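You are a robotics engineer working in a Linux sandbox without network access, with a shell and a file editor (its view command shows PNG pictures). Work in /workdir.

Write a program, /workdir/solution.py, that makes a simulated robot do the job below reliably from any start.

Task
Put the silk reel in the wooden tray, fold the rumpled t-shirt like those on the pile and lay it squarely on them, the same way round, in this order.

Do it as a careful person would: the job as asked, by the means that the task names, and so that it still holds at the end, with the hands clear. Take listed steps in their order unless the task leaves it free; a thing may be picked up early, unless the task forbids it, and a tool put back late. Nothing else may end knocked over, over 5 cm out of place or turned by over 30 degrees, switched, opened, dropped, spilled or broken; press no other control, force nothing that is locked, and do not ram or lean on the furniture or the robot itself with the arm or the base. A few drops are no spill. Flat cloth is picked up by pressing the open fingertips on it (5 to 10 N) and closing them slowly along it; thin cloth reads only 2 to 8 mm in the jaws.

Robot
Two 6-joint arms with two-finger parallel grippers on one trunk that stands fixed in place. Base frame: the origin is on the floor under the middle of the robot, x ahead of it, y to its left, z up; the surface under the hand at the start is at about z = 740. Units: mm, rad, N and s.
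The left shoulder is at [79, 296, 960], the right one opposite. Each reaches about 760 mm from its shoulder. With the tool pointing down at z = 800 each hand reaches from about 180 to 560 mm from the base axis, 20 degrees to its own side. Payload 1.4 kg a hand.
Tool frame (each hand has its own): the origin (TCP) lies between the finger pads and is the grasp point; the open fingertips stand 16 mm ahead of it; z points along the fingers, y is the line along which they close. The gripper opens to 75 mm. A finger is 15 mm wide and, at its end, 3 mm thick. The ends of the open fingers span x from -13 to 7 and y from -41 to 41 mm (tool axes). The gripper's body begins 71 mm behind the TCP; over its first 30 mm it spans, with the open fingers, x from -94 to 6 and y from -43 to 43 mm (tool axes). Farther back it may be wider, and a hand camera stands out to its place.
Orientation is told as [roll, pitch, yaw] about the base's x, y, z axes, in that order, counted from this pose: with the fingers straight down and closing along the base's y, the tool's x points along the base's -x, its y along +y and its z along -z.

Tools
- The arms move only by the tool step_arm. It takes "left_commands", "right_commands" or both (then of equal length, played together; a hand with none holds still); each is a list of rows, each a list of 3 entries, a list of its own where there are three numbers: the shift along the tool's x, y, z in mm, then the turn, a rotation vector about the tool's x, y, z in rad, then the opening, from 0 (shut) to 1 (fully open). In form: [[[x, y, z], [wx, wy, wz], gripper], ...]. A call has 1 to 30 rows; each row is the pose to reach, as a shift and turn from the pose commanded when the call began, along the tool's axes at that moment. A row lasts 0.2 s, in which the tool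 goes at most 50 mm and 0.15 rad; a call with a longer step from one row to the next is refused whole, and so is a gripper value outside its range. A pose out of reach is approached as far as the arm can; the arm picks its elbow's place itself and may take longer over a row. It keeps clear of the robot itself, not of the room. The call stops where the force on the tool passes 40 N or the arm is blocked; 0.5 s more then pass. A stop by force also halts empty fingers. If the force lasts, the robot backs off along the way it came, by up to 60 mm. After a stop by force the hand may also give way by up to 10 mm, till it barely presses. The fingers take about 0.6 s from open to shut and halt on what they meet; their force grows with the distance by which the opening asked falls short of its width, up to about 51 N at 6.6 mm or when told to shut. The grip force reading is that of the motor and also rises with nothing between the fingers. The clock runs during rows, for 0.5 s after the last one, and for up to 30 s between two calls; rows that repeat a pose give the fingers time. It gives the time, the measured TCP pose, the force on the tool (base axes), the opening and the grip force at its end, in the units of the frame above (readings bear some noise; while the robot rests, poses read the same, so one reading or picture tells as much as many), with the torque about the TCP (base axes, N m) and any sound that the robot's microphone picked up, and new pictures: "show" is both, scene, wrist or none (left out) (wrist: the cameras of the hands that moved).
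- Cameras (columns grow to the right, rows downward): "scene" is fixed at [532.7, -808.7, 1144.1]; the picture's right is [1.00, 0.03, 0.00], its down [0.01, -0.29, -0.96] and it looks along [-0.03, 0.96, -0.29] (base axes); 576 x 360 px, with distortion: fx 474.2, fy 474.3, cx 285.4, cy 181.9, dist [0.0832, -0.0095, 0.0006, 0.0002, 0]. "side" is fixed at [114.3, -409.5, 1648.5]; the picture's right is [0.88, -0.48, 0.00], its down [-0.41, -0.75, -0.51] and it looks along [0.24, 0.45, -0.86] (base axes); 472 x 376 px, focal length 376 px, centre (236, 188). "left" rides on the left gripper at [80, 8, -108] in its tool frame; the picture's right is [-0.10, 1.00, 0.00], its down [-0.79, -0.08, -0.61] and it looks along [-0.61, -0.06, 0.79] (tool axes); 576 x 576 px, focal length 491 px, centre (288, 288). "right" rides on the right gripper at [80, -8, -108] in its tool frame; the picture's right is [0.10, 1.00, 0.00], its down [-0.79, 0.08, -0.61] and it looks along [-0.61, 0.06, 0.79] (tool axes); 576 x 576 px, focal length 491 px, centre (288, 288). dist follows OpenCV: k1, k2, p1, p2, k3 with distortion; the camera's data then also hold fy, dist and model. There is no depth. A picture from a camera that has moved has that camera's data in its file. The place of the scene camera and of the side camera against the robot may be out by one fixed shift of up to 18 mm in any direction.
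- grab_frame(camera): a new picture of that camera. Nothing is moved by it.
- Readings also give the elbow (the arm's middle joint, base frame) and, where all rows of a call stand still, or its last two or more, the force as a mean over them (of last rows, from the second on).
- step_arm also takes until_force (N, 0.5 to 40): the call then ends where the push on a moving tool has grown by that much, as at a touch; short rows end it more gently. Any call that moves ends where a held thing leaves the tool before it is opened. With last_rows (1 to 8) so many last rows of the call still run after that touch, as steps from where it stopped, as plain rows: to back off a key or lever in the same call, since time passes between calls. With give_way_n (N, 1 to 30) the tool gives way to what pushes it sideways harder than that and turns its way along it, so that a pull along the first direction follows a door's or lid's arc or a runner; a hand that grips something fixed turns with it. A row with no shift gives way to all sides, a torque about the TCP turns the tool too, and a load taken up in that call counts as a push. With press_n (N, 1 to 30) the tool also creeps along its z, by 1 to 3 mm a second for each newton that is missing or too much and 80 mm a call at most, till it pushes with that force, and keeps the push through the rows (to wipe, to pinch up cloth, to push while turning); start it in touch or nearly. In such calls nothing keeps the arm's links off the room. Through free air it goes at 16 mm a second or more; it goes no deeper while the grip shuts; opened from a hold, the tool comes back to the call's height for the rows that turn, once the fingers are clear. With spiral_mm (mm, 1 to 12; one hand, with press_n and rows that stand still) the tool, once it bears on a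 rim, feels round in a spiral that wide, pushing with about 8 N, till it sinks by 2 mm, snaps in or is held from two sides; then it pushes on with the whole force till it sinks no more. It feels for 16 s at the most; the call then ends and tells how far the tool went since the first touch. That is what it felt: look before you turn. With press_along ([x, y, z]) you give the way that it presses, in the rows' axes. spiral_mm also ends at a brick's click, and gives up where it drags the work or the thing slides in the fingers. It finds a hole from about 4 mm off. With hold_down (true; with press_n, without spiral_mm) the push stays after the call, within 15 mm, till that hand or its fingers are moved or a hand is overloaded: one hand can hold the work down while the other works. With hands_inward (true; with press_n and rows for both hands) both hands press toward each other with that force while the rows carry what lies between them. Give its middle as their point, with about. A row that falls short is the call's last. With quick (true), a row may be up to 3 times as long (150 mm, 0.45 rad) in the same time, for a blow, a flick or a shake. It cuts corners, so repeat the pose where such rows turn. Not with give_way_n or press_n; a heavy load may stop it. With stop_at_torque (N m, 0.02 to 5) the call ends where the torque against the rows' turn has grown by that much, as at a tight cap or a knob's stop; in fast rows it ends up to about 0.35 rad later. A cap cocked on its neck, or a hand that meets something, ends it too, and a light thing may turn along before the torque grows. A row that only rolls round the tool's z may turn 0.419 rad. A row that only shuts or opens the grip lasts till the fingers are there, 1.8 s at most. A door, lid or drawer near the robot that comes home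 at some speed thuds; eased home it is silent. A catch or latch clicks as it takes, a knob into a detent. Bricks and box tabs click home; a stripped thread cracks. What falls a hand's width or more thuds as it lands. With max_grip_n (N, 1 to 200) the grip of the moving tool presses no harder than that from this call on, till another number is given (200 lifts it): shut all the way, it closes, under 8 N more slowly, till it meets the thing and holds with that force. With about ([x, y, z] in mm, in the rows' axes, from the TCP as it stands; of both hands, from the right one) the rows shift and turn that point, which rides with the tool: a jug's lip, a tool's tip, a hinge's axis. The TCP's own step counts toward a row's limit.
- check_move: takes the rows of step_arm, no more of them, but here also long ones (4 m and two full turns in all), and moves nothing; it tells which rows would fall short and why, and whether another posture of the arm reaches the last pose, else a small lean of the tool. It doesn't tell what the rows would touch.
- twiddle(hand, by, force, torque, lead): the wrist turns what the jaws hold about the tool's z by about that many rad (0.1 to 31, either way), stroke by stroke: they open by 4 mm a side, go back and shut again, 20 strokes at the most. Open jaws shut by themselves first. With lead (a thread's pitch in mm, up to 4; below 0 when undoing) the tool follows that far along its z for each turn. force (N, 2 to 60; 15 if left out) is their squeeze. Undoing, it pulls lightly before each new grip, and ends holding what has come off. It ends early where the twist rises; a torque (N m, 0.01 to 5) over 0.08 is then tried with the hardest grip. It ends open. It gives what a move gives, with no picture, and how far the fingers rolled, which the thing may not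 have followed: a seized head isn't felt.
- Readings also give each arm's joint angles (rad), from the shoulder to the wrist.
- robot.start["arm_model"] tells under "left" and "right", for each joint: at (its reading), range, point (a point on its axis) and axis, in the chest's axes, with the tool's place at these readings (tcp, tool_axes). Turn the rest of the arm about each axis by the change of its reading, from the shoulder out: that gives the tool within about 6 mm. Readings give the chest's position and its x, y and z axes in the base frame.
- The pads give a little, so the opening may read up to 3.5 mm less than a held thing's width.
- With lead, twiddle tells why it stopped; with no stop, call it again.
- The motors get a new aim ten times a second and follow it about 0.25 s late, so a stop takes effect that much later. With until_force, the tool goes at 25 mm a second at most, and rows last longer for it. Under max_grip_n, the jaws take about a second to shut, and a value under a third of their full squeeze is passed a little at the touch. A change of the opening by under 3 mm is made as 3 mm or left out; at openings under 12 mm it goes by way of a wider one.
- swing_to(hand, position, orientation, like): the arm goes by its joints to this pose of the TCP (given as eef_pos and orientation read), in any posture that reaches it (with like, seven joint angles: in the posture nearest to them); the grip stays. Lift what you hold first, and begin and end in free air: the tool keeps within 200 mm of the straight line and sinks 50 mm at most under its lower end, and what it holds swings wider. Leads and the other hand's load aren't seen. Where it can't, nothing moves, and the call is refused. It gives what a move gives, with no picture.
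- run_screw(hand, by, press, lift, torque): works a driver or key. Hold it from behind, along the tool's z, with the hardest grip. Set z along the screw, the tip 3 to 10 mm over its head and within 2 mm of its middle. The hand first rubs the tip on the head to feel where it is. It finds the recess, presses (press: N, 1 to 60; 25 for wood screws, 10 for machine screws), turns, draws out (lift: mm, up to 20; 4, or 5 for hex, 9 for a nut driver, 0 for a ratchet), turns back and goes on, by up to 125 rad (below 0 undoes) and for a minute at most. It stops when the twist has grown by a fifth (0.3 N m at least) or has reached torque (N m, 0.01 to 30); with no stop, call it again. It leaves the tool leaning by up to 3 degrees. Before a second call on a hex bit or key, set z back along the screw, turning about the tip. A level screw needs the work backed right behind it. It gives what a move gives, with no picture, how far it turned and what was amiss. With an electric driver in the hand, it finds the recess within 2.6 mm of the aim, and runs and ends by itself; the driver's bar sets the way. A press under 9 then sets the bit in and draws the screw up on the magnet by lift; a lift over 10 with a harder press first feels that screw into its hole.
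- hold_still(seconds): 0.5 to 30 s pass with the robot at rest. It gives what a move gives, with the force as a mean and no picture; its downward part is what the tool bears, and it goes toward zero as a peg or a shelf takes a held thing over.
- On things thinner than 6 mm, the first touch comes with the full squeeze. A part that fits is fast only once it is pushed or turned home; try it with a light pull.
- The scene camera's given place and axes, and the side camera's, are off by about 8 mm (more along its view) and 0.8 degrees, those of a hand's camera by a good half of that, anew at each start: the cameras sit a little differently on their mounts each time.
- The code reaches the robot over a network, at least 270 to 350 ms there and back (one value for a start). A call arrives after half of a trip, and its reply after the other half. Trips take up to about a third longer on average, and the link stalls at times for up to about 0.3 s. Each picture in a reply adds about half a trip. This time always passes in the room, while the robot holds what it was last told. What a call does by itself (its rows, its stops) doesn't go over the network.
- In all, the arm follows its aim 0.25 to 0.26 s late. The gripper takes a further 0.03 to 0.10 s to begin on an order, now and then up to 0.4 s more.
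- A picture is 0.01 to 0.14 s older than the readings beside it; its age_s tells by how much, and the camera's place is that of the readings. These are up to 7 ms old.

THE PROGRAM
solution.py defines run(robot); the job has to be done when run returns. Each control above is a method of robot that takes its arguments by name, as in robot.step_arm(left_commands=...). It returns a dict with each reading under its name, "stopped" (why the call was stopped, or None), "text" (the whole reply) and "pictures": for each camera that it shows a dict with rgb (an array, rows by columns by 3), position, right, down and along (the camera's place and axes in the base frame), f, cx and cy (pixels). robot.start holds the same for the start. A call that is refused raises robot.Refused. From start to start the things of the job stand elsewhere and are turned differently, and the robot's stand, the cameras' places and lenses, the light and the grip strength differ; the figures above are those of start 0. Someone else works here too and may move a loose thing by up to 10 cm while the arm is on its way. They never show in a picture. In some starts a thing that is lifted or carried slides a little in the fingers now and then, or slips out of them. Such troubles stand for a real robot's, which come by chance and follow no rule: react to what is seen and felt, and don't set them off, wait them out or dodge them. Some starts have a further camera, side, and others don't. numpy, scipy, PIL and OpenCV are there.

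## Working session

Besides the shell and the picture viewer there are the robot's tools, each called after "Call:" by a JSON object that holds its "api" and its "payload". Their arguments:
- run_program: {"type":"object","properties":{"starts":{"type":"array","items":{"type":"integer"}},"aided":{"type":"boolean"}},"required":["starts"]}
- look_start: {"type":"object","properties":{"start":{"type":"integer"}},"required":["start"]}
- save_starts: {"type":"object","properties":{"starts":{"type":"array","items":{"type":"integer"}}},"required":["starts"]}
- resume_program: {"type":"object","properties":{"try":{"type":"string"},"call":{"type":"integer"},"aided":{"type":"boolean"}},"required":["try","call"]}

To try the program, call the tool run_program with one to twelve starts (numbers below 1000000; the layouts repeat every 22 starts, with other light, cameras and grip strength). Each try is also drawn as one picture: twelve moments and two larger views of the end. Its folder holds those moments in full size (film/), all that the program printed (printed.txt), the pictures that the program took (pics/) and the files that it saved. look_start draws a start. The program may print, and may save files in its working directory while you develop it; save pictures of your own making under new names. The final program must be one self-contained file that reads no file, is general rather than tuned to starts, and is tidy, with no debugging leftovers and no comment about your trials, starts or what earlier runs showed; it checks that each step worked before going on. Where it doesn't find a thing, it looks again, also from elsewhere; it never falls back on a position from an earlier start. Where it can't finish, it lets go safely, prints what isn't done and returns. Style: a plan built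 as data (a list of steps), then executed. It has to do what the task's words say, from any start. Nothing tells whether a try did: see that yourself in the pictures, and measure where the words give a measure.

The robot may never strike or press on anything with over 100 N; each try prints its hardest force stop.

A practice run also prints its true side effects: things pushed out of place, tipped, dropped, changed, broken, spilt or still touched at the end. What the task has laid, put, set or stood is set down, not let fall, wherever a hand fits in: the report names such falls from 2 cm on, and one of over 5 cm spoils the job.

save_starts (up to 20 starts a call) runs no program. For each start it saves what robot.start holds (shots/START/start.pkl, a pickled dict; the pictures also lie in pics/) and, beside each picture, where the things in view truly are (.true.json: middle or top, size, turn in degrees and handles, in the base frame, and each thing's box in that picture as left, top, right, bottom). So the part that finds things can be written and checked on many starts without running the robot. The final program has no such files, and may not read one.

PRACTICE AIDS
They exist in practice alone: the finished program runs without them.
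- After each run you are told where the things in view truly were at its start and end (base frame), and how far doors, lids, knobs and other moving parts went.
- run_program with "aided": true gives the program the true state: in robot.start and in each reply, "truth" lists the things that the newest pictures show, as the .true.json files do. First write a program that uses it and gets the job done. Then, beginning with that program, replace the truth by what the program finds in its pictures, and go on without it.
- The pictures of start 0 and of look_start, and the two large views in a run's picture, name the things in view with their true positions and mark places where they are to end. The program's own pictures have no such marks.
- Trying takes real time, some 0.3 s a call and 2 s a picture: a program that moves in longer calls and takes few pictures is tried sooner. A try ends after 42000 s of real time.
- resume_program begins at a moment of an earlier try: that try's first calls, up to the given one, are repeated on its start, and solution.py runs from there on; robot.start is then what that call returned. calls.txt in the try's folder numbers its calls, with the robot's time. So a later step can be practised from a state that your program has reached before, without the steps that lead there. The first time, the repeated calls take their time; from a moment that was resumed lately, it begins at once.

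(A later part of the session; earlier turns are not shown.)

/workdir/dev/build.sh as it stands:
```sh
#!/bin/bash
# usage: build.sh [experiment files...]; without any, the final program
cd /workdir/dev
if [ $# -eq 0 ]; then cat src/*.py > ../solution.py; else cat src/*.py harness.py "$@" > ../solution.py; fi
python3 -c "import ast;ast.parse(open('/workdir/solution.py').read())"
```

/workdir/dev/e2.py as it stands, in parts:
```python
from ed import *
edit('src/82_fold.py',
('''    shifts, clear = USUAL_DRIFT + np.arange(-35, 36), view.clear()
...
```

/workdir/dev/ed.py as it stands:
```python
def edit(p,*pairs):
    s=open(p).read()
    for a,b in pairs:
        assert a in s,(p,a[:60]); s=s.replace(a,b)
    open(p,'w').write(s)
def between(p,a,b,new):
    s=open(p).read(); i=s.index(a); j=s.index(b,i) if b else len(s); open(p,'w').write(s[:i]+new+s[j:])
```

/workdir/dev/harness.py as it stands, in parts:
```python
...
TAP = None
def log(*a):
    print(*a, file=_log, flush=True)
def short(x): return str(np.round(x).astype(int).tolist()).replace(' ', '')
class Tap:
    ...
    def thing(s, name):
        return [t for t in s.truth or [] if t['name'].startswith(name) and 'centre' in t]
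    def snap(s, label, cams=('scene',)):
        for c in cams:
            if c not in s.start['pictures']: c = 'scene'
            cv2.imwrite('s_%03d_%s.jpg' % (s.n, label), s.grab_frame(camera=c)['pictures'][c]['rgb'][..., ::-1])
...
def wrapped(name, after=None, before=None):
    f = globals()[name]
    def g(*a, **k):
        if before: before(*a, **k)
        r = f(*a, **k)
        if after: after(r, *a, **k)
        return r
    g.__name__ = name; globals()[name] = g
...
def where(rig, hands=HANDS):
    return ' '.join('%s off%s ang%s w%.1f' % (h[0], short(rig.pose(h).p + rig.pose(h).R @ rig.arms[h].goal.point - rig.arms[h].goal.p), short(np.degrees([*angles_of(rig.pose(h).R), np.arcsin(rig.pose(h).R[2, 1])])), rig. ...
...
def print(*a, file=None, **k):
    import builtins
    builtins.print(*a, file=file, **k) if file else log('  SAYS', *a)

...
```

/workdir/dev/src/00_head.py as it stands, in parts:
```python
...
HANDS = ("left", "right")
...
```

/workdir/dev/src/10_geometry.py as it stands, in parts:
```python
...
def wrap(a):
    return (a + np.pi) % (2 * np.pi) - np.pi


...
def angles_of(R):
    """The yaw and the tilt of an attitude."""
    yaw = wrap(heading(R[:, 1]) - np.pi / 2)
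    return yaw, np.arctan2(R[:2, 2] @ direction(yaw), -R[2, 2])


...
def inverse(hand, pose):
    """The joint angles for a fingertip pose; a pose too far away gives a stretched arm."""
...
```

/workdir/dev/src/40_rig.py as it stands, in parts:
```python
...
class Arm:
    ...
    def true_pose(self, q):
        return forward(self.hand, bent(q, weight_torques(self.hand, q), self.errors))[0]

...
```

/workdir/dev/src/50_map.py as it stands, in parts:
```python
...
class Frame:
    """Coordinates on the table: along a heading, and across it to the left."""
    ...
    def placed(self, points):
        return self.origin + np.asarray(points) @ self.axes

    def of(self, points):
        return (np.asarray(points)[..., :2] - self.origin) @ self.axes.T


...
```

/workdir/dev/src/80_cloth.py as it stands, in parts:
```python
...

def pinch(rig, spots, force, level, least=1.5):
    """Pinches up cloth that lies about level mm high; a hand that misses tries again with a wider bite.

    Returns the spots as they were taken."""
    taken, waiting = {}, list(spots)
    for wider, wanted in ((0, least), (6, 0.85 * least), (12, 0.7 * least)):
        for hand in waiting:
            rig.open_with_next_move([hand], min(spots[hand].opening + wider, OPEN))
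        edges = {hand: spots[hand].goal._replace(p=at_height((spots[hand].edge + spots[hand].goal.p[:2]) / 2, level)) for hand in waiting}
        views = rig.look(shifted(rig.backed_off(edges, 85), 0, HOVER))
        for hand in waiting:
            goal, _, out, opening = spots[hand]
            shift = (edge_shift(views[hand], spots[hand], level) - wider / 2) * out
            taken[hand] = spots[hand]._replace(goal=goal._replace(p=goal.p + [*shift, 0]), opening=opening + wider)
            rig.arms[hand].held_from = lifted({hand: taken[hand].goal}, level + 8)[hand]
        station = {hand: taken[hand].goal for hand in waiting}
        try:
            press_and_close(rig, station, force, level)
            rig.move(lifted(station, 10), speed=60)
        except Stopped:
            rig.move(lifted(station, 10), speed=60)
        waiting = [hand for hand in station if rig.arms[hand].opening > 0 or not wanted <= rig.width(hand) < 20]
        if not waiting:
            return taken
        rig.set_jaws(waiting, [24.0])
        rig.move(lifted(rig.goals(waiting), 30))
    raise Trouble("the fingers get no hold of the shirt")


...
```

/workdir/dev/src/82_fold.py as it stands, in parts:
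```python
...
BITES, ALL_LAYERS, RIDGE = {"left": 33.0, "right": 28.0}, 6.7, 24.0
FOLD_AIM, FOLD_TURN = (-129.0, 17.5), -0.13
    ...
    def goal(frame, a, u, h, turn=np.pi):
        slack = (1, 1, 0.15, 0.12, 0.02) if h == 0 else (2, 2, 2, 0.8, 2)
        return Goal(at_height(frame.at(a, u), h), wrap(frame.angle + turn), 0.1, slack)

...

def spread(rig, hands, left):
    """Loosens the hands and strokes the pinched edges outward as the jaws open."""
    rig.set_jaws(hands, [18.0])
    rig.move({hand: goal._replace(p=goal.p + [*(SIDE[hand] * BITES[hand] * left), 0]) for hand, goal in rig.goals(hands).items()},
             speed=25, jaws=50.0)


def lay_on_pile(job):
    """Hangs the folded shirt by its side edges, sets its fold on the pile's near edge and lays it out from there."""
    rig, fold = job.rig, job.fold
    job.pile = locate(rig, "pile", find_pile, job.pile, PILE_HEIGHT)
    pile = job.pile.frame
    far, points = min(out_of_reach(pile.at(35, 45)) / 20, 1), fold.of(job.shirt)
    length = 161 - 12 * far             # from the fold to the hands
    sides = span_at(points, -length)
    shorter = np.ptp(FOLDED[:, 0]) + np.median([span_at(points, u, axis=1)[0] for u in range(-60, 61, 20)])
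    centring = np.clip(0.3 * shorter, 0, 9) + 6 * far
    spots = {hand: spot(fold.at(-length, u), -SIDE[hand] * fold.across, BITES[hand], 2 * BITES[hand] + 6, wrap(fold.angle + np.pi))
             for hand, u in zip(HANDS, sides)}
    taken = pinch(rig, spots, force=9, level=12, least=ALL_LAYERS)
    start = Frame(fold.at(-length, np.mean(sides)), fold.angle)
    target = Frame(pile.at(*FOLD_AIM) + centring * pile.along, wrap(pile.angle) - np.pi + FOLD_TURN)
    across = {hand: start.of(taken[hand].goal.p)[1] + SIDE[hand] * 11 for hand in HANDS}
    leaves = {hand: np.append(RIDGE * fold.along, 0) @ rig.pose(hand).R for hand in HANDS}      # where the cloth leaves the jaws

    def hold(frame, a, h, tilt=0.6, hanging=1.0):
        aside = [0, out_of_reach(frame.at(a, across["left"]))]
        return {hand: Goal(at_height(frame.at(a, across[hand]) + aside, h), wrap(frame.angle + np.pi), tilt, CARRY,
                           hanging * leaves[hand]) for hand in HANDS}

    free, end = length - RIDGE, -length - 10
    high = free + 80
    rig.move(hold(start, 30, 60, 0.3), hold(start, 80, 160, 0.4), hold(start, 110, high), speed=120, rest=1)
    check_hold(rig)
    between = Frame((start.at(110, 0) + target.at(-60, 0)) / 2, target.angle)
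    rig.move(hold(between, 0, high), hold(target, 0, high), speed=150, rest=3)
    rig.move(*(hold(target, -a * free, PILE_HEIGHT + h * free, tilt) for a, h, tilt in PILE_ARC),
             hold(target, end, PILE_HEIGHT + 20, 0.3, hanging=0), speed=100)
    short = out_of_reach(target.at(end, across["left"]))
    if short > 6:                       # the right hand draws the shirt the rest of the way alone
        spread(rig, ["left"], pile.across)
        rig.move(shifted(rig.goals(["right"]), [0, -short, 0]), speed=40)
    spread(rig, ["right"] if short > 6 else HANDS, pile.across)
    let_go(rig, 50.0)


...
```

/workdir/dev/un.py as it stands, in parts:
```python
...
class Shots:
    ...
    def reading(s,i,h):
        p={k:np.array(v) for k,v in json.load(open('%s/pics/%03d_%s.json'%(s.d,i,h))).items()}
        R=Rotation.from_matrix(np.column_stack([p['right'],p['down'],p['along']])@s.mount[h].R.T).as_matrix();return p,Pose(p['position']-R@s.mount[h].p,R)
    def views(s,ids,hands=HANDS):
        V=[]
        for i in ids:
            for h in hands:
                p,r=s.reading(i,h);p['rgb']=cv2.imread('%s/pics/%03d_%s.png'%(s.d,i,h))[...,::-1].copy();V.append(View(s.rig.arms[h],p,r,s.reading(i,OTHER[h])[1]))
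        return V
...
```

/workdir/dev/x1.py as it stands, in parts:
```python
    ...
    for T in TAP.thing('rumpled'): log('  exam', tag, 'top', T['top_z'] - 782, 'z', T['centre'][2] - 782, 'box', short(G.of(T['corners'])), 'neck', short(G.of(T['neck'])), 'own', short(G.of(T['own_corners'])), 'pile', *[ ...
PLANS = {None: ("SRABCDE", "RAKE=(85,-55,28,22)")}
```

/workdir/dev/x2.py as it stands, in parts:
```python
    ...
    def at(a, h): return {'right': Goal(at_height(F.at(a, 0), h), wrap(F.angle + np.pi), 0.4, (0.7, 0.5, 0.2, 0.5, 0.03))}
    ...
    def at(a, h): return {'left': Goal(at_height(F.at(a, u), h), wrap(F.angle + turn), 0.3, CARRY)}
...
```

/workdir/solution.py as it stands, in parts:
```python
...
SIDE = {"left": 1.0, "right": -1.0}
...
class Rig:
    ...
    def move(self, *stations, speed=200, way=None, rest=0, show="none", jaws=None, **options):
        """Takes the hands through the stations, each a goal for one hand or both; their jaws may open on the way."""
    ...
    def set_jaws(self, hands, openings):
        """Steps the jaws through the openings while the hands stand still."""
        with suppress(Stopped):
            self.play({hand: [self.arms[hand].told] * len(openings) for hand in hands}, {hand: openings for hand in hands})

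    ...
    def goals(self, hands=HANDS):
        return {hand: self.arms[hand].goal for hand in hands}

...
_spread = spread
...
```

View /workdir/dev/t.png

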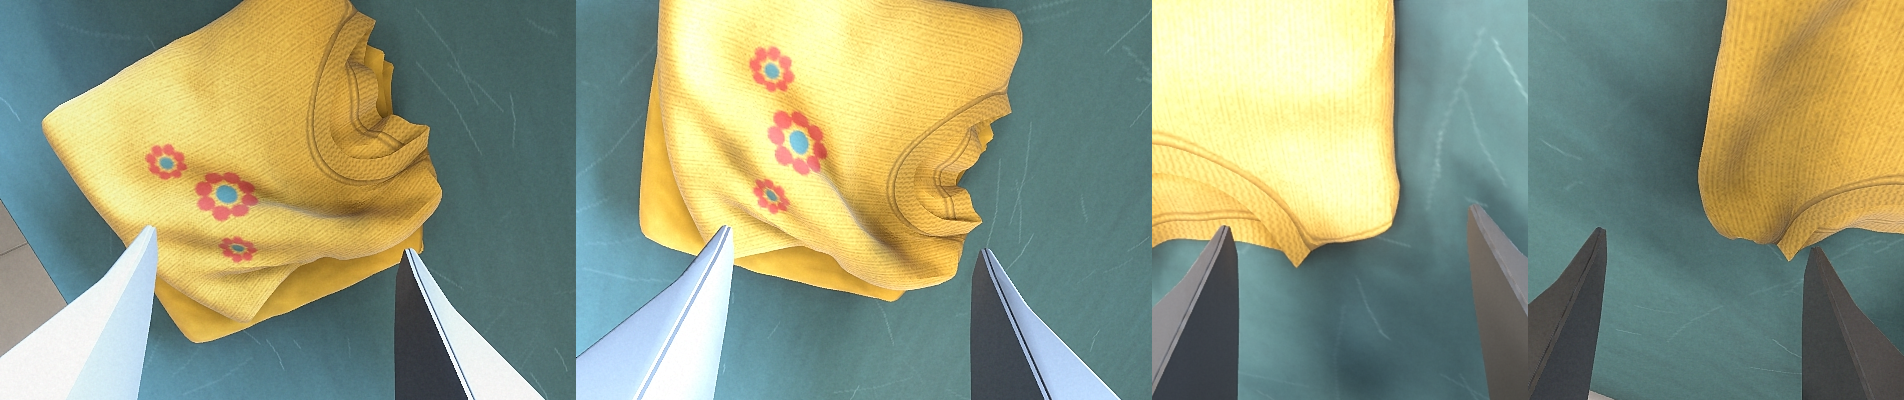

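```bash
cd /workdir/dev; for d in ../runs/097_start2{33,41} ../runs/10[45]_start*; do n=${d##*start}; echo "$n/$((n%22)) $(grep '  place' $d/log.txt | cut -c9-) $(sed -n '/^D t/,$p' $d/log.txt | grep -c 'left the tool') $(sed -n '/^D t/,$p' $d/log.txt | grep pinch | tail -1 | cut -c9-) $(grep 'exam E' $d/log.txt | grep -o 'neck [^ ]*\|print [^]]*]' | tr '\n' ' ')"; done | sort -t/ -k2 -n; cat lr.py | head -40
```

```text
242/0 -125 [540,70] hem to 5 2 l-2 r-2 l off[16,-5,1] ang[70,-18,-4] w7.4 r off[-5,15,4] ang[45,30,2] w8.4 neck [106,-16] print [-13,-14] 
264/0 -125 [540,70] hem to 5 0 l-2 r+2 l off[17,-4,4] ang[74,-16,-4] w8.3 r off[-7,6,3] ang[65,43,2] w8.6 neck [84,-9] print - [-45,27] 
265/1 -135 [540,110] hem to 5 0 l+2 r+2 l off[20,-15,2] ang[49,-7,-6] w8.9 r off[-8,15,4] ang[38,33,3] w7.9 neck [99,33] print [-33,-41] 
266/2 -125 [540,70] hem to 5 0 l-6 r-6 l off[22,-7,4] ang[63,-17,-6] w8.5 r off[-11,7,-1] ang[55,33,3] w8.8 neck [84,17] print [-52,-2] 
247/5 -135 [540,50] hem to 5 0 l-2 r-0 l off[19,-7,1] ang[59,-18,-5] w9.6 r off[-11,10,2] ang[54,38,3] w8.4 neck [104,7] print [-12,-13] 
249/7 -125 [540,70] hem to 5 0 l-6 r+0 l off[21,-6,0] ang[67,-15,-5] w9.0 r off[-9,8,-1] ang[52,32,3] w8.1 neck [95,8] print [-44,-6] 
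249/7 -125 [540,70] hem to 5 1 l-4 r-2 l off[21,-9,1] ang[64,-13,-5] w8.4 r off[-10,8,-1] ang[61,34,2] w7.5 neck [101,5] print [-38,-7] 
251/9 -135 [540,30] hem to 5 1 l-2 r+0 l off[15,-13,1] ang[48,-9,-5] w8.6 r off[-7,14,2] ang[46,27,3] w7.8 neck [99,0] print [-26,-5] 
273/9 -125 [540,50] hem to 5 0 l-2 r-0 l off[21,-13,4] ang[60,-18,-6] w8.9 r off[-9,9,2] ang[48,27,2] w8.9 neck [95,16] print [-29,6] 
252/10 -135 [540,70] hem to 5 0 l-4 r-0 l off[16,-8,-2] ang[55,-21,-4] w9.0 r off[-10,13,2] ang[59,42,3] w8.1 neck [98,5] print [-36,-15] 
253/11 -125 [540,110] hem to 5 0 l-0 r+0 l off[19,-10,3] ang[59,-10,-5] w8.1 r off[-11,9,2] ang[59,38,2] w8.2 neck [107,17] print [-22,-2] 
233/13 -135 [540,-10] hem to -45 1 l+2 r-2 l off[14,-6,0] ang[67,-19,-4] w7.0 r off[-9,13,-3] ang[42,29,2] w8.6 neck [100,3] print [-13,-14] 
255/13 -135 [540,-10] hem to -20 0 l-4 r+2 l off[19,-10,0] ang[55,-18,-5] w9.2 r off[-11,12,1] ang[41,23,3] w9.0 neck [95,-14] print [-35,-15] 
277/13 -135 [540,-10] hem to -20 1 l+2 r-2 l off[13,-8,0] ang[59,-19,-4] w8.6 r off[-7,14,-1] ang[40,25,2] w8.9 neck [94,15] print [-36,-9] 
257/15 -125 [560,10] hem to 5 0 l-2 r-0 l off[19,-9,1] ang[61,-13,-5] w9.2 r off[-12,8,3] ang[58,34,3] w8.1 neck [110,9] print [-21,-6] 
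257/15 -125 [560,10] hem to 5 0 l-4 r+0 l off[16,-11,2] ang[57,7,-5] w7.4 r off[-7,8,2] ang[48,35,3] w8.5 neck [66,8] print [-13,-16] 
259/17 -125 [560,10] hem to 5 0 l-6 r+2 l off[21,-8,0] ang[62,-14,-5] w9.9 r off[-10,9,3] ang[57,31,3] w7.6 neck [95,11] print [-36,-5] 
281/17 -125 [560,10] hem to 5 0 l-6 r-2 l off[23,-8,1] ang[69,-17,-6] w9.6 r off[-10,9,2] ang[56,32,3] w9.0 neck [91,7] print [-66,16] 
282/18 -125 [560,10] hem to 5 0 l-2 r-4 l off[16,-6,-1] ang[72,-18,-4] w8.3 r off[-14,7,2] ang[63,41,4] w7.9 neck [102,13] print [-24,-8] 
261/19 -125 [540,110] hem to 5 0 l-2 r-4 l off[24,-7,0] ang[68,-18,-6] w9.4 r off[-10,9,4] ang[59,40,3] w8.3 neck [108,15] print [-24,-6] 
261/19 -125 [540,110] hem to 5 0 r-18 r off[-9,9,1] ang[55,41,2] w6.8 
262/20 -135 [540,-10] hem to -20 0 l-4 r-0 l off[15,-11,0] ang[49,-11,-4] w8.4 r off[-8,12,1] ang[40,24,3] w8.0 neck [90,-4] 
284/20 -135 [540,-10] hem to 5 0 l-4 r-0 l off[18,-10,0] ang[54,-20,-5] w8.6 r off[-7,15,4] ang[33,17,3] w8.9 neck [86,-9] print [-45,-6] 
241/21 -145 [520,10] hem to -20 1 r-28 r off[-2,16,3] ang[11,20,4] w8.4 neck [97,40] print [-15,0] 
263/21 -135 [540,30] hem to 5 0 l+2 r-4 l off[21,-11,1] ang[53,-16,-6] w8.6 r off[-6,12,3] ang[34,20,2] w8.6 neck [73,-2] print [-52,2] 
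285/21 -135 [540,30] hem to 5 1 l+4 r-4 l off[17,-12,2] ang[48,-12,-5] w8.9 r off[0,16,7] ang[19,21,3] w8.2 neck [66,7] print [-70,18] 
from rec import *
import re,json
def unp(x): return Frame(*x[1:]) if isinstance(x,tuple) and x[0]=='F' else x
rows=[]
for d in sorted(sum([glob.glob('/workdir/runs/%03d_start*'%int(a)) for a in sys.argv[1:]],[])):
    if d[-12:] in ('104_start261','104_start257'): continue
    st={k:unp(v) for k,v in pickle.load(open(d+'/state_C.pkl','rb'))[1].items()};P=st['fold'].of(st['shirt'])
    pile=unp(pickle.load(open(d+'/state_D.pkl','rb'))[1]['pile'][1])
    l=[l for l in open(d+'/log.txt') if l.startswith('  exam E')][0]
    g=lambda k:np.array(json.loads(re.search(k+r' (\S+)',l).group(1)))
    B=g('box');B=B[np.argsort(B[:,0])];f=B[:2][np.argsort(-B[:2,1])];s=B[2:][np.argsort(-B[2:,1])];n=g('neck')
    Ls=[-span_at(P,u,1)[0] for u in range(-70,71,20)]
    ang=np.degrees(np.arctan2(*(s.mean(0)-f.mean(0))[::-1]));fa=np.degrees(np.arctan2(f[1,0]-f[0,0],f[0,1]-f[1,1]))
    rows.append([np.min(Ls[2:6]),np.median(Ls),out_of_reach(pile.at(35,45)),f[:,0].mean(),s[:,0].mean(),n[0],f[:,1].mean(),s[:,1].mean(),ang,fa])
    print(d[-12:],np.round(Ls).astype(int),np.round(rows[-1]).astype(int))
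R=np.array(rows);print('mid med out fold sh neck uf us ang foldang');print(R.mean(0),R.std(0));print(np.corrcoef(R.T)[:3])
X=np.c_[np.ones(len(R)),R[:,1]-210,np.minimum(R[:,2],20)/20]
for k in range(3,10): c=np.linalg.lstsq(X,R[:,k],rcond=None)[0];print(k,c,(R[:,k]-X@c).std())
```

View /workdir/runs/106_start1011/film/09_348s.png

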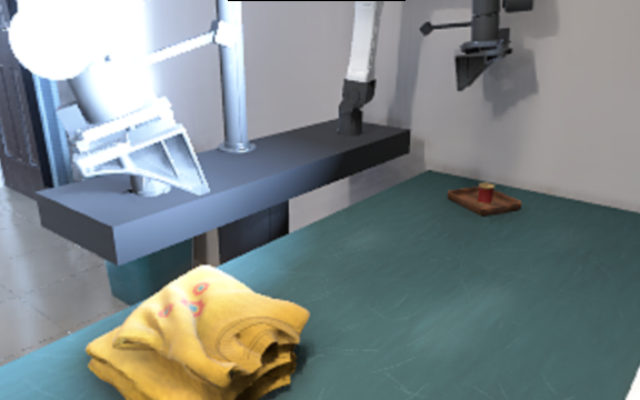

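```bash
cd /workdir/dev; for d in ../runs/{08,09,10}[0-9]_start*; do [ -f $d/log.txt ] || continue; c=$(sed -n '/^D t/,$p' $d/log.txt | grep -c '  pinch'); [ $c -ge 1 ] && echo -n "$(basename $d | sed 's/_start/\//'):$c "; done; echo; for d in ../runs/{09,10}[0-9]_start*; do [ -f $d/log.txt ] || continue; c=$(sed -n '/^D t/,$p' $d/log.txt | grep -c '  pinch'); if [ $c -gt 1 ]; then echo $d; sed -n '/^D t/,$p' $d/log.txt | grep 'pinch\|left the\|hold' | cut -c1-130; fi; done; python3 - <<'E'
from un import *
S=Shots('/workdir/runs/106_start1011')
ims=[cv2.imread('%s/pics/%03d_%s.png'%(S.d,i,h))[:400,60:516] for i in (186,203) for h in HANDS]
cv2.imwrite('t.png',np.hstack(ims))
for i in (186,203):
    for v in S.views([i]):
        P=v.arm.true_pose(inverse(v.arm.hand,S.reading(i,v.arm.hand)[1]));print(i,P.p.round(),np.degrees(angles_of(P.R)).round())
E
sed -n 186,235p ../runs/106_start1011/calls.txt | grep -v check_move | awk '{printf "%s:%s:%s  ", $1,$2,substr($4,1,5)}'
```

```text
083/0:2 083/1:1 083/11:1 083/13:1 083/15:2 083/17:1 083/19:2 083/2:1 083/20:1 083/3:2 083/5:1 083/9:1 084/163:1 084/170:1 084/22:1 084/23:1 084/24:1 084/25:1 084/30:1 084/33:1 084/35:1 084/39:1 084/41:1 084/43:1 085/185:1 085/44:1 085/45:1 085/46:3 085/47:1 085/55:1 085/57:1 085/61:1 085/65:2 085/66:1 085/68:1 085/84:2 086/109:1 086/40:1 086/54:1 086/83:1 086/87:1 086/88:1 087/55:1 088/198:1 088/200:1 088/201:1 088/202:1 088/203:1 088/204:1 088/205:2 088/207:1 088/210:1 088/212:1 088/214:1 088/218:1 097/220:1 097/221:1 097/222:1 097/223:1 097/228:1 097/233:1 097/234:1 097/236:1 097/237:1 097/238:1 097/239:1 097/241:2 104/242:1 104/247:1 104/249:1 104/251:1 104/252:1 104/253:1 104/255:1 104/257:1 104/259:1 104/261:2 104/262:1 104/263:1 105/249:1 105/257:1 105/261:1 105/264:1 105/265:1 105/266:1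 105/273:1 105/277:1 105/281:1 105/282:1 105/284:1 105/285:1 
../runs/097_start241
152 step_arm real 156 t 286.7 w 15.2 14.4 stopped in row 8 (left hand): the held thing left the tool; the commanded pose is now th
  pinch l+4 r-2 l off[14,-15,4] ang[40,-4,-5] w8.8 r off[-2,13,4] ang[28,23,2] w6.4
  pinch r-28 r off[-2,16,3] ang[11,20,4] w8.4
  hold l off[-2,-2,-7] ang[33,14,-13] w8.4 r off[-2,2,-3] ang[18,11,28] w8.0
../runs/104_start261
  pinch l-2 r+2 l off[22,-10,1] ang[59,0,-5] w7.9 r off[-8,7,1] ang[54,43,2] w6.5
  pinch r-18 r off[-9,9,1] ang[55,41,2] w6.8
  hold l off[-4,-1,-5] ang[57,23,-19] w7.6 r off[-6,1,-7] ang[56,39,7] w6.5
186 [468.  41. 838.] [46. -9.]
186 [ 560. -118.  831.] [42. 19.]
203 [466.  20. 754.] [ 53. -10.]
203 [ 557. -118.  829.] [37. 17.]
186:333.0:step_  188:335.6:step_  189:337.5:step_  191:339.8:step_  192:340.8:step_  194:342.9:step_  196:347.8:step_  198:350.6:step_  200:354.9:step_  204:363.4:step_  206:367.1:step_  208:369.4:step_  210:372.6:step_  212:375.6:step_  214:379.4:step_  216:382.1:step_  218:384.7:step_  220:386.9:step_  222:390.2:step_  224:392.6:step_  226:395.8:step_  228:398.8:step_  230:402.6:step_  232:405.2:step_  234:407.9:step_  
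```

View /workdir/dev/t.png

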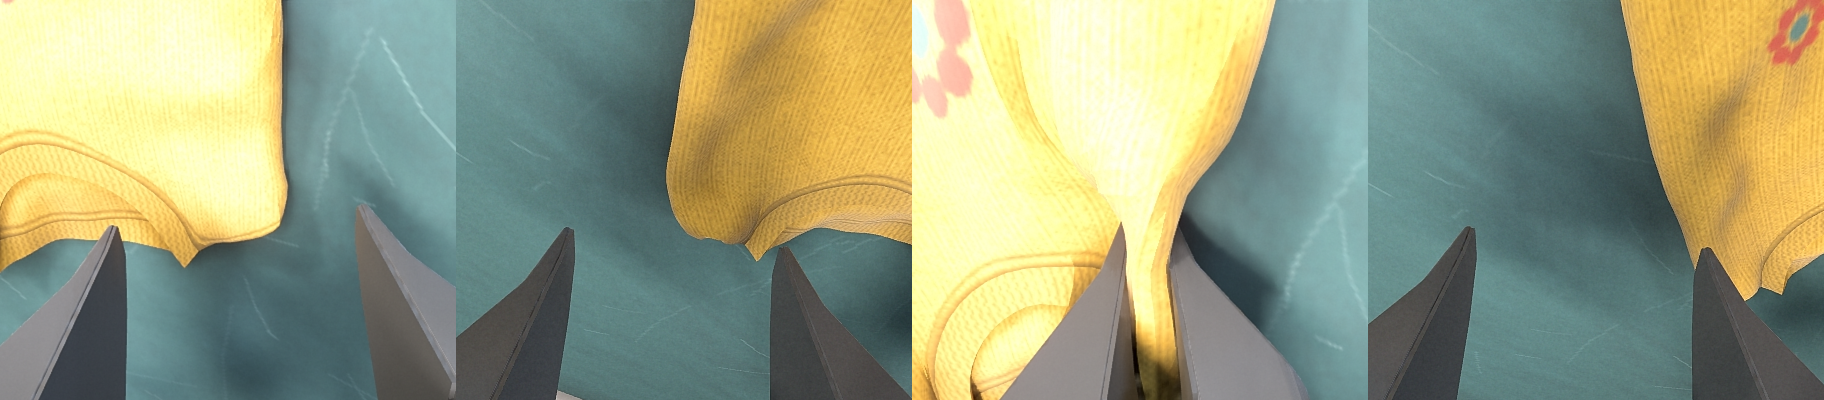

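```bash
cd /workdir/dev; for d in ../runs/08[3-8]_start* ../runs/097_start* ../runs/10[45]_start*; do [ -f $d/log.txt ] || continue; n=$(basename $d | sed 's/_start/\//'); w=$(sed -n '/^D t/,$p' $d/log.txt | grep '  pinch\|  hold' | grep -o ' w[0-9.]*\|pinch\|hold' | tr '\n' ' ' | tr -s ' '); if echo "$w" | grep -q 'w[0-6]\.'; then echo "$n $w $(grep '  end\|exam E' $d/log.txt | tail -1 | cut -c1-150)"; fi; done; for b in 083_start0 084_start22 085_start44 088_start200 097_start220; do grep -o 'least=[0-9.A-Z_]*)\|^BITES.*' ../runs/$b/solution.py | tr '\n' ' '; echo; done
```

```text
083/0 pinch w6.6 w6.1 pinch w8.7 hold w6.1 w8.3    end sides [183,191,197,195] top 93 TRUE [[77,36],[46,-47],[25,36],[35,-17],[109,14]] box [[87,102],[-102,78],[-78,-118],[113,-79]] pile [0,0]
083/1 pinch w7.2 w7.0 hold w6.8 w6.8    end sides [180,223,193,194] top 81 TRUE [[81,75],[10,-43],[3,34],[52,21],[69,15]] box [[-92,115],[-109,-107],[82,-83],[88,111]] pile [0,0]
083/11 pinch w6.6 w7.3 hold w6.2 w6.8    end sides [180,225,199,174] top 96 TRUE [[20,25],[20,-39],[-21,-25],[-18,46],[112,25]] box [[96,97],[-127,70],[-75,-122],[95,-83]] pile [0,0]
083/13 pinch w6.3 w7.5 hold w5.8 w7.2    end sides [154,205,190,194] top 94 TRUE [[25,-7],[36,-42],[-44,8],[-12,54],[96,10]] box [[81,89],[-123,65],[-78,-120],[107,-63]] pile [0,0]
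083/15 pinch w4.9 w6.7 pinch w7.5 hold w7.0 w6.1    end sides [177,176,198,207] top 82 TRUE [[85,26],[56,-20],[20,31],[24,-3],[103,7]] box [[90,99],[-86,96],[-101,-101],[105,-77]] pile [0,0]
083/19 pinch w5.1 w6.5 pinch w7.3 hold w6.8 w6.2    end sides [182,178,196,194] top 94 TRUE [[88,55],[45,-29],[30,43],[22,-5],[96,11]] box [[86,103],[-92,104],[-102,-92],[92,-79]] pile [0,0]
083/2 pinch w7.3 w6.8 hold w6.8 w6.5    end sides [159,191,188,205] top 94 TRUE [[92,47],[58,-52],[-21,9],[-35,-17],[90,25]] box [[80,89],[-111,81],[-101,-107],[100,-69]] pile [0,0]
083/20 pinch w5.7 w6.5 hold w5.3 w6.1    end sides [188,177,193,203] top 88 TRUE [[65,37],[73,-13],[7,46],[40,4],[93,19]] box [[59,118],[-113,78],[-85,-113],[112,-62]] pile [1,2]
083/3 pinch w8.1 w4.9 pinch w6.8 hold w7.2 w6.6    end sides [184,189,197,199] top 92 TRUE [[66,69],[54,-32],[0,19],[17,-15],[99,11]] box [[73,103],[-114,79],[-87,-116],[108,-78]] pile [0,0]
083/5 pinch w7.6 w7.0 hold w6.8 w6.8    end sides [187,188,200,202] top 88 TRUE [[84,35],[18,-48],[3,22],[21,5],[104,7]] box [[86,102],[-102,94],[-100,-106],[101,-84]] pile [0,0]
083/9 pinch w6.0 w7.5 hold w5.7 w7.5    end sides [174,211,201,198] top 91 TRUE [[45,13],[52,-47],[-22,-25],[5,64],[101,4]] box [[90,86],[-120,69],[-85,-129],[108,-87]] pile [0,0]
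084/25 pinch w6.8 w8.4 hold w6.8 w8.4 hold w6.5 w8.0    end sides [169,199,197,211] top 86 TRUE [[71,34],[51,-36],[32,27],[24,-14],[105,19]] box [[107,90],[-92,85],[-97,-112],[111,-79]] pile [0,0]
085/45 pinch w7.1 w7.1 hold w6.8 w7.1 hold w6.8 w6.8    end sides [188,196,187,193] top 87 TRUE [[77,43],[9,-36],[31,29],[16,-13],[99,8]] box [[91,95],[-105,91],[-114,-96],[79,-93]] pile [0,0]
085/46 pinch w4.8 w8.4 pinch w6.8 w8.8 pinch w8.8 hold w8.0 w8.0 hold w8.0 w8.0    end sides [169,175,187,190] top 92 TRUE [[81,18],[25,-37],[38,32],[12,-15],[93,-11]] box [[87,87],[-88,86],[-102,-100],[87,-82]] pile [0,0]
085/57 pinch w8.0 w9.6 hold w7.6 w9.3 hold w6.8 w9.0    end sides [195,176,195,187] top 93 TRUE [[66,28],[60,-33],[17,34],[20,-16],[91,9]] box [[70,103],[-106,90],[-104,-105],[83,-92]] pile [0,0]
085/65 pinch w5.9 w8.5 pinch w8.3 hold w7.6 w7.3 hold w6.9 w6.9    end sides [189,172,184,200] top 89 TRUE [[55,62],[54,-4],[4,50],[15,11],[77,38]] box [[55,125],[-114,95],[-113,-89],[85,-62]] pile [0,0]
085/84 pinch w6.2 w7.0 pinch w6.7 w8.1 hold w6.4 w7.8 hold w6.2 w7.6    end sides [182,169,195,191] top 101 TRUE [[73,20],[53,-46],[-4,18],[24,-13],[81,8]] box [[70,101],[-99,92],[-103,-103],[87,-80]] pile [0,1]
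086/109 pinch w7.3 w7.3 hold w7.0 w7.0 hold w6.3 w6.6    end sides [187,183,184,191] top 89 TRUE [[62,17],[60,-35],[3,39],[31,-21],[75,4]] box [[69,96],[-114,87],[-111,-97],[80,-91]] pile [0,0]
086/87 pinch w8.1 w7.8 hold w7.8 w6.8 hold w7.1 w6.2    end sides [199,169,171,185] top 84 TRUE [[48,72],[65,-27],[-4,36],[-15,16],[76,7]] box [[57,107],[-112,95],[-114,-76],[70,-92]] pile [0,0]
086/88 pinch w8.5 w7.4 hold w7.8 w6.9 hold w7.6 w6.9    end sides [185,185,195,196] top 82 TRUE [[73,2],[49,-40],[18,35],[26,-27],[93,-7]] box [[90,86],[-95,97],[-113,-97],[83,-99]] pile [0,0]
088/200 pinch w9.0 w7.8 hold w8.2 w6.8    end sides [177,186,191,201] top 90 TRUE [[67,12],[36,-28],[35,31],[8,-21],[79,6]] box [[92,86],[-94,90],[-110,-100],[91,-91]] pile [0,0]
088/205 pinch w7.2 w4.9 pinch w7.2 hold w6.8 w6.8    end sides [147,202,185,189] top 91 TRUE [[37,28],[42,-30],[12,47],[5,-15],[64,40]] box [[98,90],[-104,80],[-94,-105],[89,-57]] pile [0,0]
097/233 pinch w7.0 w8.6 hold w6.7 w8.4    exam E top 39.0 z 13.0 box [[110,93],[-85,99],[-104,-97],[104,-80]] neck [100,3] own [[72,35],[57,-37],[52,40],[69,-8]] pile [0,0] print [-13,-14]14
097/241 pinch w8.8 w6.4 pinch w8.4 hold w8.4 w8.0    exam E top 37.0 z 12.0 box [[99,104],[-116,81],[-86,-97],[113,-60]] neck [97,40] own [[51,39],[52,-21],[36,49],[21,12]] pile [0,0] print [-15,0]1310
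104/257 pinch w7.4 w8.5 hold w6.7 w8.1    exam E top 42.0 z 13.0 box [[102,94],[-121,79],[-107,-106],[41,-109]] neck [66,8] own [[-44,-48],[24,-75],[-97,-28],[57,16]] pile [0,0] print [-13,-
104/259 pinch w9.9 w7.6 hold w9.6 w6.9    exam E top 32.0 z 11.0 box [[75,107],[-110,95],[-105,-103],[96,-87]] neck [95,11] own [[67,25],[59,-42],[11,41],[11,-9]] pile [0,0] print [-36,-5]20
104/261 pinch w7.9 w6.5 pinch w6.8 hold w7.6 w6.5  
least=0.6) least=0.0) least=1.5) 
least=0.6) least=0.0) least=1.5) 
least=0.6) least=0.0) least=1.5) 
least=0.6) least=0.0) least=1.5) BITES, ALL_LAYERS, RIDGE = {"left": 33.0, "right": 28.0}, 6.7, 24.0 least=ALL_LAYERS) 
least=0.6) least=0.0) least=1.5) BITES, ALL_LAYERS, RIDGE = {"left": 33.0, "right": 28.0}, 6.7, 24.0 least=ALL_LAYERS) 
```

```bash
cd /workdir/dev; python3 - <<'E'
from ed import *
edit('src/80_cloth.py',
('''def pinch(rig, spots, force, level, least=1.5):''','''def spread(rig, ways, rise=0.0):
    """Loosens the hands and strokes the pinched edges flat, each hand along its way, as the jaws open."""
    rig.set_jaws(ways, [18.0])
    rig.move({hand: goal._replace(p=goal.p + [*ways[hand], rise]) for hand, goal in rig.goals(ways).items()}, speed=25, jaws=50.0)


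def pinch(rig, spots, force, level, least=1.5):'''),
('''        rig.set_jaws(waiting, [24.0])
''','''        spread(rig, {hand: spots[hand].out * (spots[hand].opening / 2 - 3) for hand in waiting}, rise=level / 2)
'''))
between('src/82_fold.py','def spread(rig, hands, left):','def lay_on_pile','')
edit('src/82_fold.py',
('''    if short > 6:                       # the right hand draws the shirt the rest of the way alone
        spread(rig, ["left"], pile.across)
''','''    outward = {hand: SIDE[hand] * BITES[hand] * pile.across for hand in HANDS}
    if short > 6:                       # the right hand draws the shirt the rest of the way alone
        spread(rig, {"left": outward.pop("left")})
'''),
('''    spread(rig, ["right"] if short > 6 else HANDS, pile.across)
''','''    spread(rig, outward)
'''),('28.0}, 6.7, 24.0','28.0}, 6.3, 24.0'))
edit('harness.py',("""def spread(rig, hands, left):
    log('  spread', hands, where(rig)); _spread(rig, hands, left)""","""def spread(rig, hands, **k):
    log('  spread', list(hands), where(rig)); _spread(rig, hands, **k)"""))
E
python3 lr.py 104 105; grep -o '^FOLD_AIM.*' ../runs/{097_start220,104_start255,105_start285}/solution.py
```

```text
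104_start242 [220 226 227 226 221 224 235 229] [ 221  226    0 -110  100  106    2   -1   -1   -5]
104_start247 [222 227 231 232 217 227 238 240] [ 217  229    0 -110   95  104   -8   12    5   -2]
104_start249 [195 202 205 198 192 191 193 199] [ 191  197    0 -112   82   95   -1    8    3   -5]
104_start251 [207 221 213 209 208 210 221 216] [ 208  211    0 -110   90   99    4    2   -1   -8]
104_start252 [221 223 226 221 214 215 225 222] [ 214  221    0 -118   87   98  -14    9    6    1]
104_start253 [229 219 224 218 228 222 222 222] [ 218  222    0 -111   98  107    2   -5   -2   -5]
104_start255 [212 220 219 214 213 214 226 222] [ 213  217   39 -108   89   95   -8  -11   -1   -3]
104_start259 [209 215 214 211 217 234 230 220] [ 211  216    0 -108   86   95   -4   10    4    1]
104_start262 [220 225 221 218 215 217 230 214] [ 215  219    0 -112   88   90   -2   -4    0   -7]
104_start263 [206 214 202 197 201 213 218 207] [ 197  206   51 -106   78   73    2   -2   -1   -5]
105_start249 [208 214 211 199 197 192 192 196] [ 192  198    0 -107   87  101   -4   11    4   -2]
105_start257 [233 235 235 230 229 237 239 225] [ 229  234    0 -108  101  110    0    6    2   -3]
105_start261 [226 233 221 223 223 228 227 227] [ 221  226    0 -106   98  108   -6   12    5    1]
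105_start264 [191 188 181 180 194 203 203 209] [ 180  192    0 -112  104   84   -2    6    2   -4]
105_start265 [208 218 208 212 214 227 219 215] [ 208  215    0 -112   90   99   -6   15    6    2]
105_start266 [209 214 212 205 211 221 217 211] [ 205  212    0 -120   72   84  -18    3    6    4]
105_start273 [207 206 213 213 216 219 235 226] [ 213  215    0 -104   90   95    4    8    1   -6]
105_start277 [213 207 211 218 221 232 235 219] [ 211  219   37 -110   85   94    2    4    1   -1]
105_start281 [214 219 208 208 211 224 221 215] [ 208  214    0 -119   80   91  -13   -2    3   -2]
105_start282 [221 224 232 223 222 224 231 224] [ 222  224    0 -110   95  102   -4   10    4    1]
105_start284 [202 212 210 202 203 208 219 215] [ 202  209    0 -108   81   86    3   -8   -3   -6]
105_start285 [202 206 194 202 204 207 208 200] [ 194  203   51 -123   60   66   18   -1   -6   -5]
mid med out fold sh neck uf us ang foldang
[ 208.64  214.77    8.08 -111.18   87.93   94.64   -2.41    3.75    1.72   -2.58] [11.55 10.5  17.37  4.87  9.98 10.77  7.38  6.92  3.27  3.19]
[[ 1.    0.98 -0.24  0.19  0.41  0.67 -0.19  0.05  0.16  0.23]
 [ 0.98  1.   -0.2   0.14  0.42  0.64 -0.22  0.08  0.19  0.27]
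 [-0.24 -0.2   1.   -0.12 -0.53 -0.63  0.43 -0.41 -0.55 -0.17]]
3 [-111.33    0.06   -0.74] 4.820052654639037
4 [ 88.28   0.34 -10.7 ] 8.102711524804613
5 [ 94.24   0.58 -12.96] 6.69087612886336
6 [-3.1  -0.11  6.74] 6.734442223055806
7 [ 5.05  0.01 -7.44] 6.283884520652525
8 [ 2.32  0.03 -4.19] 2.7801807702272248
9 [-2.82  0.08 -0.73] 3.056253457051238
../runs/097_start220/solution.py:FOLD_AIM, FOLD_TURN = (-124.0, 14.0), -0.12
../runs/104_start255/solution.py:FOLD_AIM, FOLD_TURN = (-129.0, 16.0), -0.12
../runs/105_start285/solution.py:FOLD_AIM, FOLD_TURN = (-129.0, 16.0), -0.12Traceback (most recent call last):
  File "<stdin>", line 24, in <module>
  File "/workdir/dev/ed.py", line 4, in edit
    assert a in s,(p,a[:60]); s=s.replace(a,b)
           ^^^^^^
AssertionError: ('harness.py', "def spread(rig, hands, left):\n    log('  spread', hands, whe")
```

```bash
cd /workdir/dev; grep -n -A2 '^def spread' harness.py x1.py; python3 - <<'E'
from ed import *
edit('x1.py',("""def spread(rig, hands, left):
    log('  spread', hands, where(rig)); _spread(rig, hands, left)""","""def spread(rig, hands, **k):
    log('  spread', list(hands), where(rig)); _spread(rig, hands, **k)
def _before_stroke(rig, F):
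    TAP.snap('stroke')
    for T in TAP.thing('rumpled'): log('  stroke neck', short(F.of(T['neck'])), T['neck'][2] - 740, 'top', T['top_z'] - 740)
wrapped('stroke_collar', None, _before_stroke)"""),('"RAKE=(85,-55,28,22)"','""'))
edit('src/82_fold.py',
('''    target = Frame(pile.at(*FOLD_AIM) + centring * pile.along, wrap(pile.angle) - np.pi + FOLD_TURN)
''','''    target = Frame(pile.placed(np.add(FOLD_AIM, (centring, -5 * far))), wrap(pile.angle) - np.pi + FOLD_TURN + 0.05 * far)
'''))
E
./build.sh x1.py; for s in 0 21; do (timeout 550 python3 fake.py $s; grep -v '^#' /tmp/dry_start$s/log.txt | sed -n '/^C t/,$p' | cut -c1-150) & done; wait; sed -n '/^def lay_on_pile/,/^def smooth_out/p' src/82_fold.py | tail -14
```

```text
x1.py:37:def spread(rig, hands, left):
x1.py-38-    log('  spread', hands, where(rig)); _spread(rig, hands, left)
x1.py-39-FILM = []
C t 0.0
  pinch l off[-18,13,-30] ang[-120,3,-4] w7.2 r off[-19,-6,-33] ang[56,2,3] w7.2
  hold l off[-2,-3,-4] ang[-121,3,11] w7.2 r off[-2,-3,3] ang[55,4,1] w7.2
  drift 8.0
  hold l off[-1,3,-4] ang[-25,0,-17] w7.2 r off[1,0,-4] ang[-40,-8,33] w7.2
  stroke neck [-25,-20] 2.0 top 54.0
  seen 6 area 93 a -193..174 [-261,-133] [-326,-17] [-343,2] [-310,-4] sides [225,367,290,320] top 54 TRUE [[-86,-314],[168,-291],[169,4],[-199,-235],
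  fit -1 [111,-1] miss 1.6
D t 0.0
   pile [338,-267] 0  true [338,-267,771]
  pinch l off[-15,19,-43] ang[63,-15,5] w7.2 r off[-52,-35,-73] ang[60,29,6] w7.2
  hold l off[0,-1,9] ang[56,27,-27] w7.2 r off[-1,-4,3] ang[50,39,16] w7.2
  spread ['left', 'right'] l off[2,-1,-4] ang[-4,27,-20] w7.2 r off[3,-1,-1] ang[-12,20,13] w7.2
  overhang [172,71]
  exam D top 12.0 z -34.0 box [[80,589],[-165,316],[66,141],[227,418]] neck [209,377] own [[-38,537],[-165,316],[77,146],[91,584]] pile [0,0] print - 
E t 0.0
  overhang [172,71]
  exam E top 12.0 z -34.0 box [[80,589],[-165,316],[66,141],[227,418]] neck [209,377] own [[-38,537],[-165,316],[77,146],[91,584]] pile [0,0] print - 
C t 0.0
  pinch l off[-17,16,-37] ang[-130,3,-5] w7.2 r off[-18,-1,-26] ang[45,2,3] w7.2
  hold l off[-2,-5,10] ang[-130,11,18] w7.2 r off[-3,-2,2] ang[44,5,5] w7.2
  drift -27.0
  hold l off[-1,1,-4] ang[-33,15,-26] w7.2 r off[1,2,-5] ang[-45,-14,23] w7.2
  stroke neck [-51,128] 2.0 top 54.0
  seen 4 area 93 a -134..225 [-131,113] [-113,185] [-153,225] [-83,43] sides [225,368,290,322] top 54 TRUE [[-4,-143],[223,-28],[115,247],[-139,-110],
  fit 0 [110,0] miss 1.6
D t 0.0
   pile [388,-467] 0  true [388,-467,771]
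  pinch l off[-13,23,-47] ang[57,-17,5] w7.2 r off[-40,-19,-49] ang[29,10,1] w7.2
  hold l off[0,-1,9] ang[46,23,-26] w7.2 r off[-2,-4,3] ang[41,27,17] w7.2
  spread ['left'] l off[2,1,-4] ang[-2,66,-63] w7.2 r off[3,-1,-2] ang[-3,25,1] w7.2
  spread ['right'] l off[2,1,0] ang[-2,54,-47] w50.0 r off[1,-4,-3] ang[-7,25,-3] w7.2
  overhang [114,295]
  exam D top 12.0 z -34.0 box [[108,596],[-78,279],[183,153],[286,458]] neck [277,413] own [[2,521],[-78,279],[193,161],[120,593]] pile [0,0] print - 
E t 0.0
  overhang [114,295]
  exam E top 12.0 z -34.0 box [[108,596],[-78,279],[183,153],[286,458]] neck [277,413] own [[2,521],[-78,279],[193,161],[120,593]] pile [0,0] print - 
    between = Frame((start.at(110, 0) + target.at(-60, 0)) / 2, target.angle)
    rig.move(hold(between, 0, high), hold(target, 0, high), speed=150, rest=3)
    rig.move(*(hold(target, -a * free, PILE_HEIGHT + h * free, tilt) for a, h, tilt in PILE_ARC),
             hold(target, end, PILE_HEIGHT + 20, 0.3, hanging=0), speed=100)
    short = out_of_reach(target.at(end, across["left"]))
    outward = {hand: SIDE[hand] * BITES[hand] * pile.across for hand in HANDS}
    if short > 6:                       # the right hand draws the shirt the rest of the way alone
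        spread(rig, {"left": outward.pop("left")})
        rig.move(shifted(rig.goals(["right"]), [0, -short, 0]), speed=40)
    spread(rig, outward)
    let_go(rig, 50.0)


def smooth_out(job):
```

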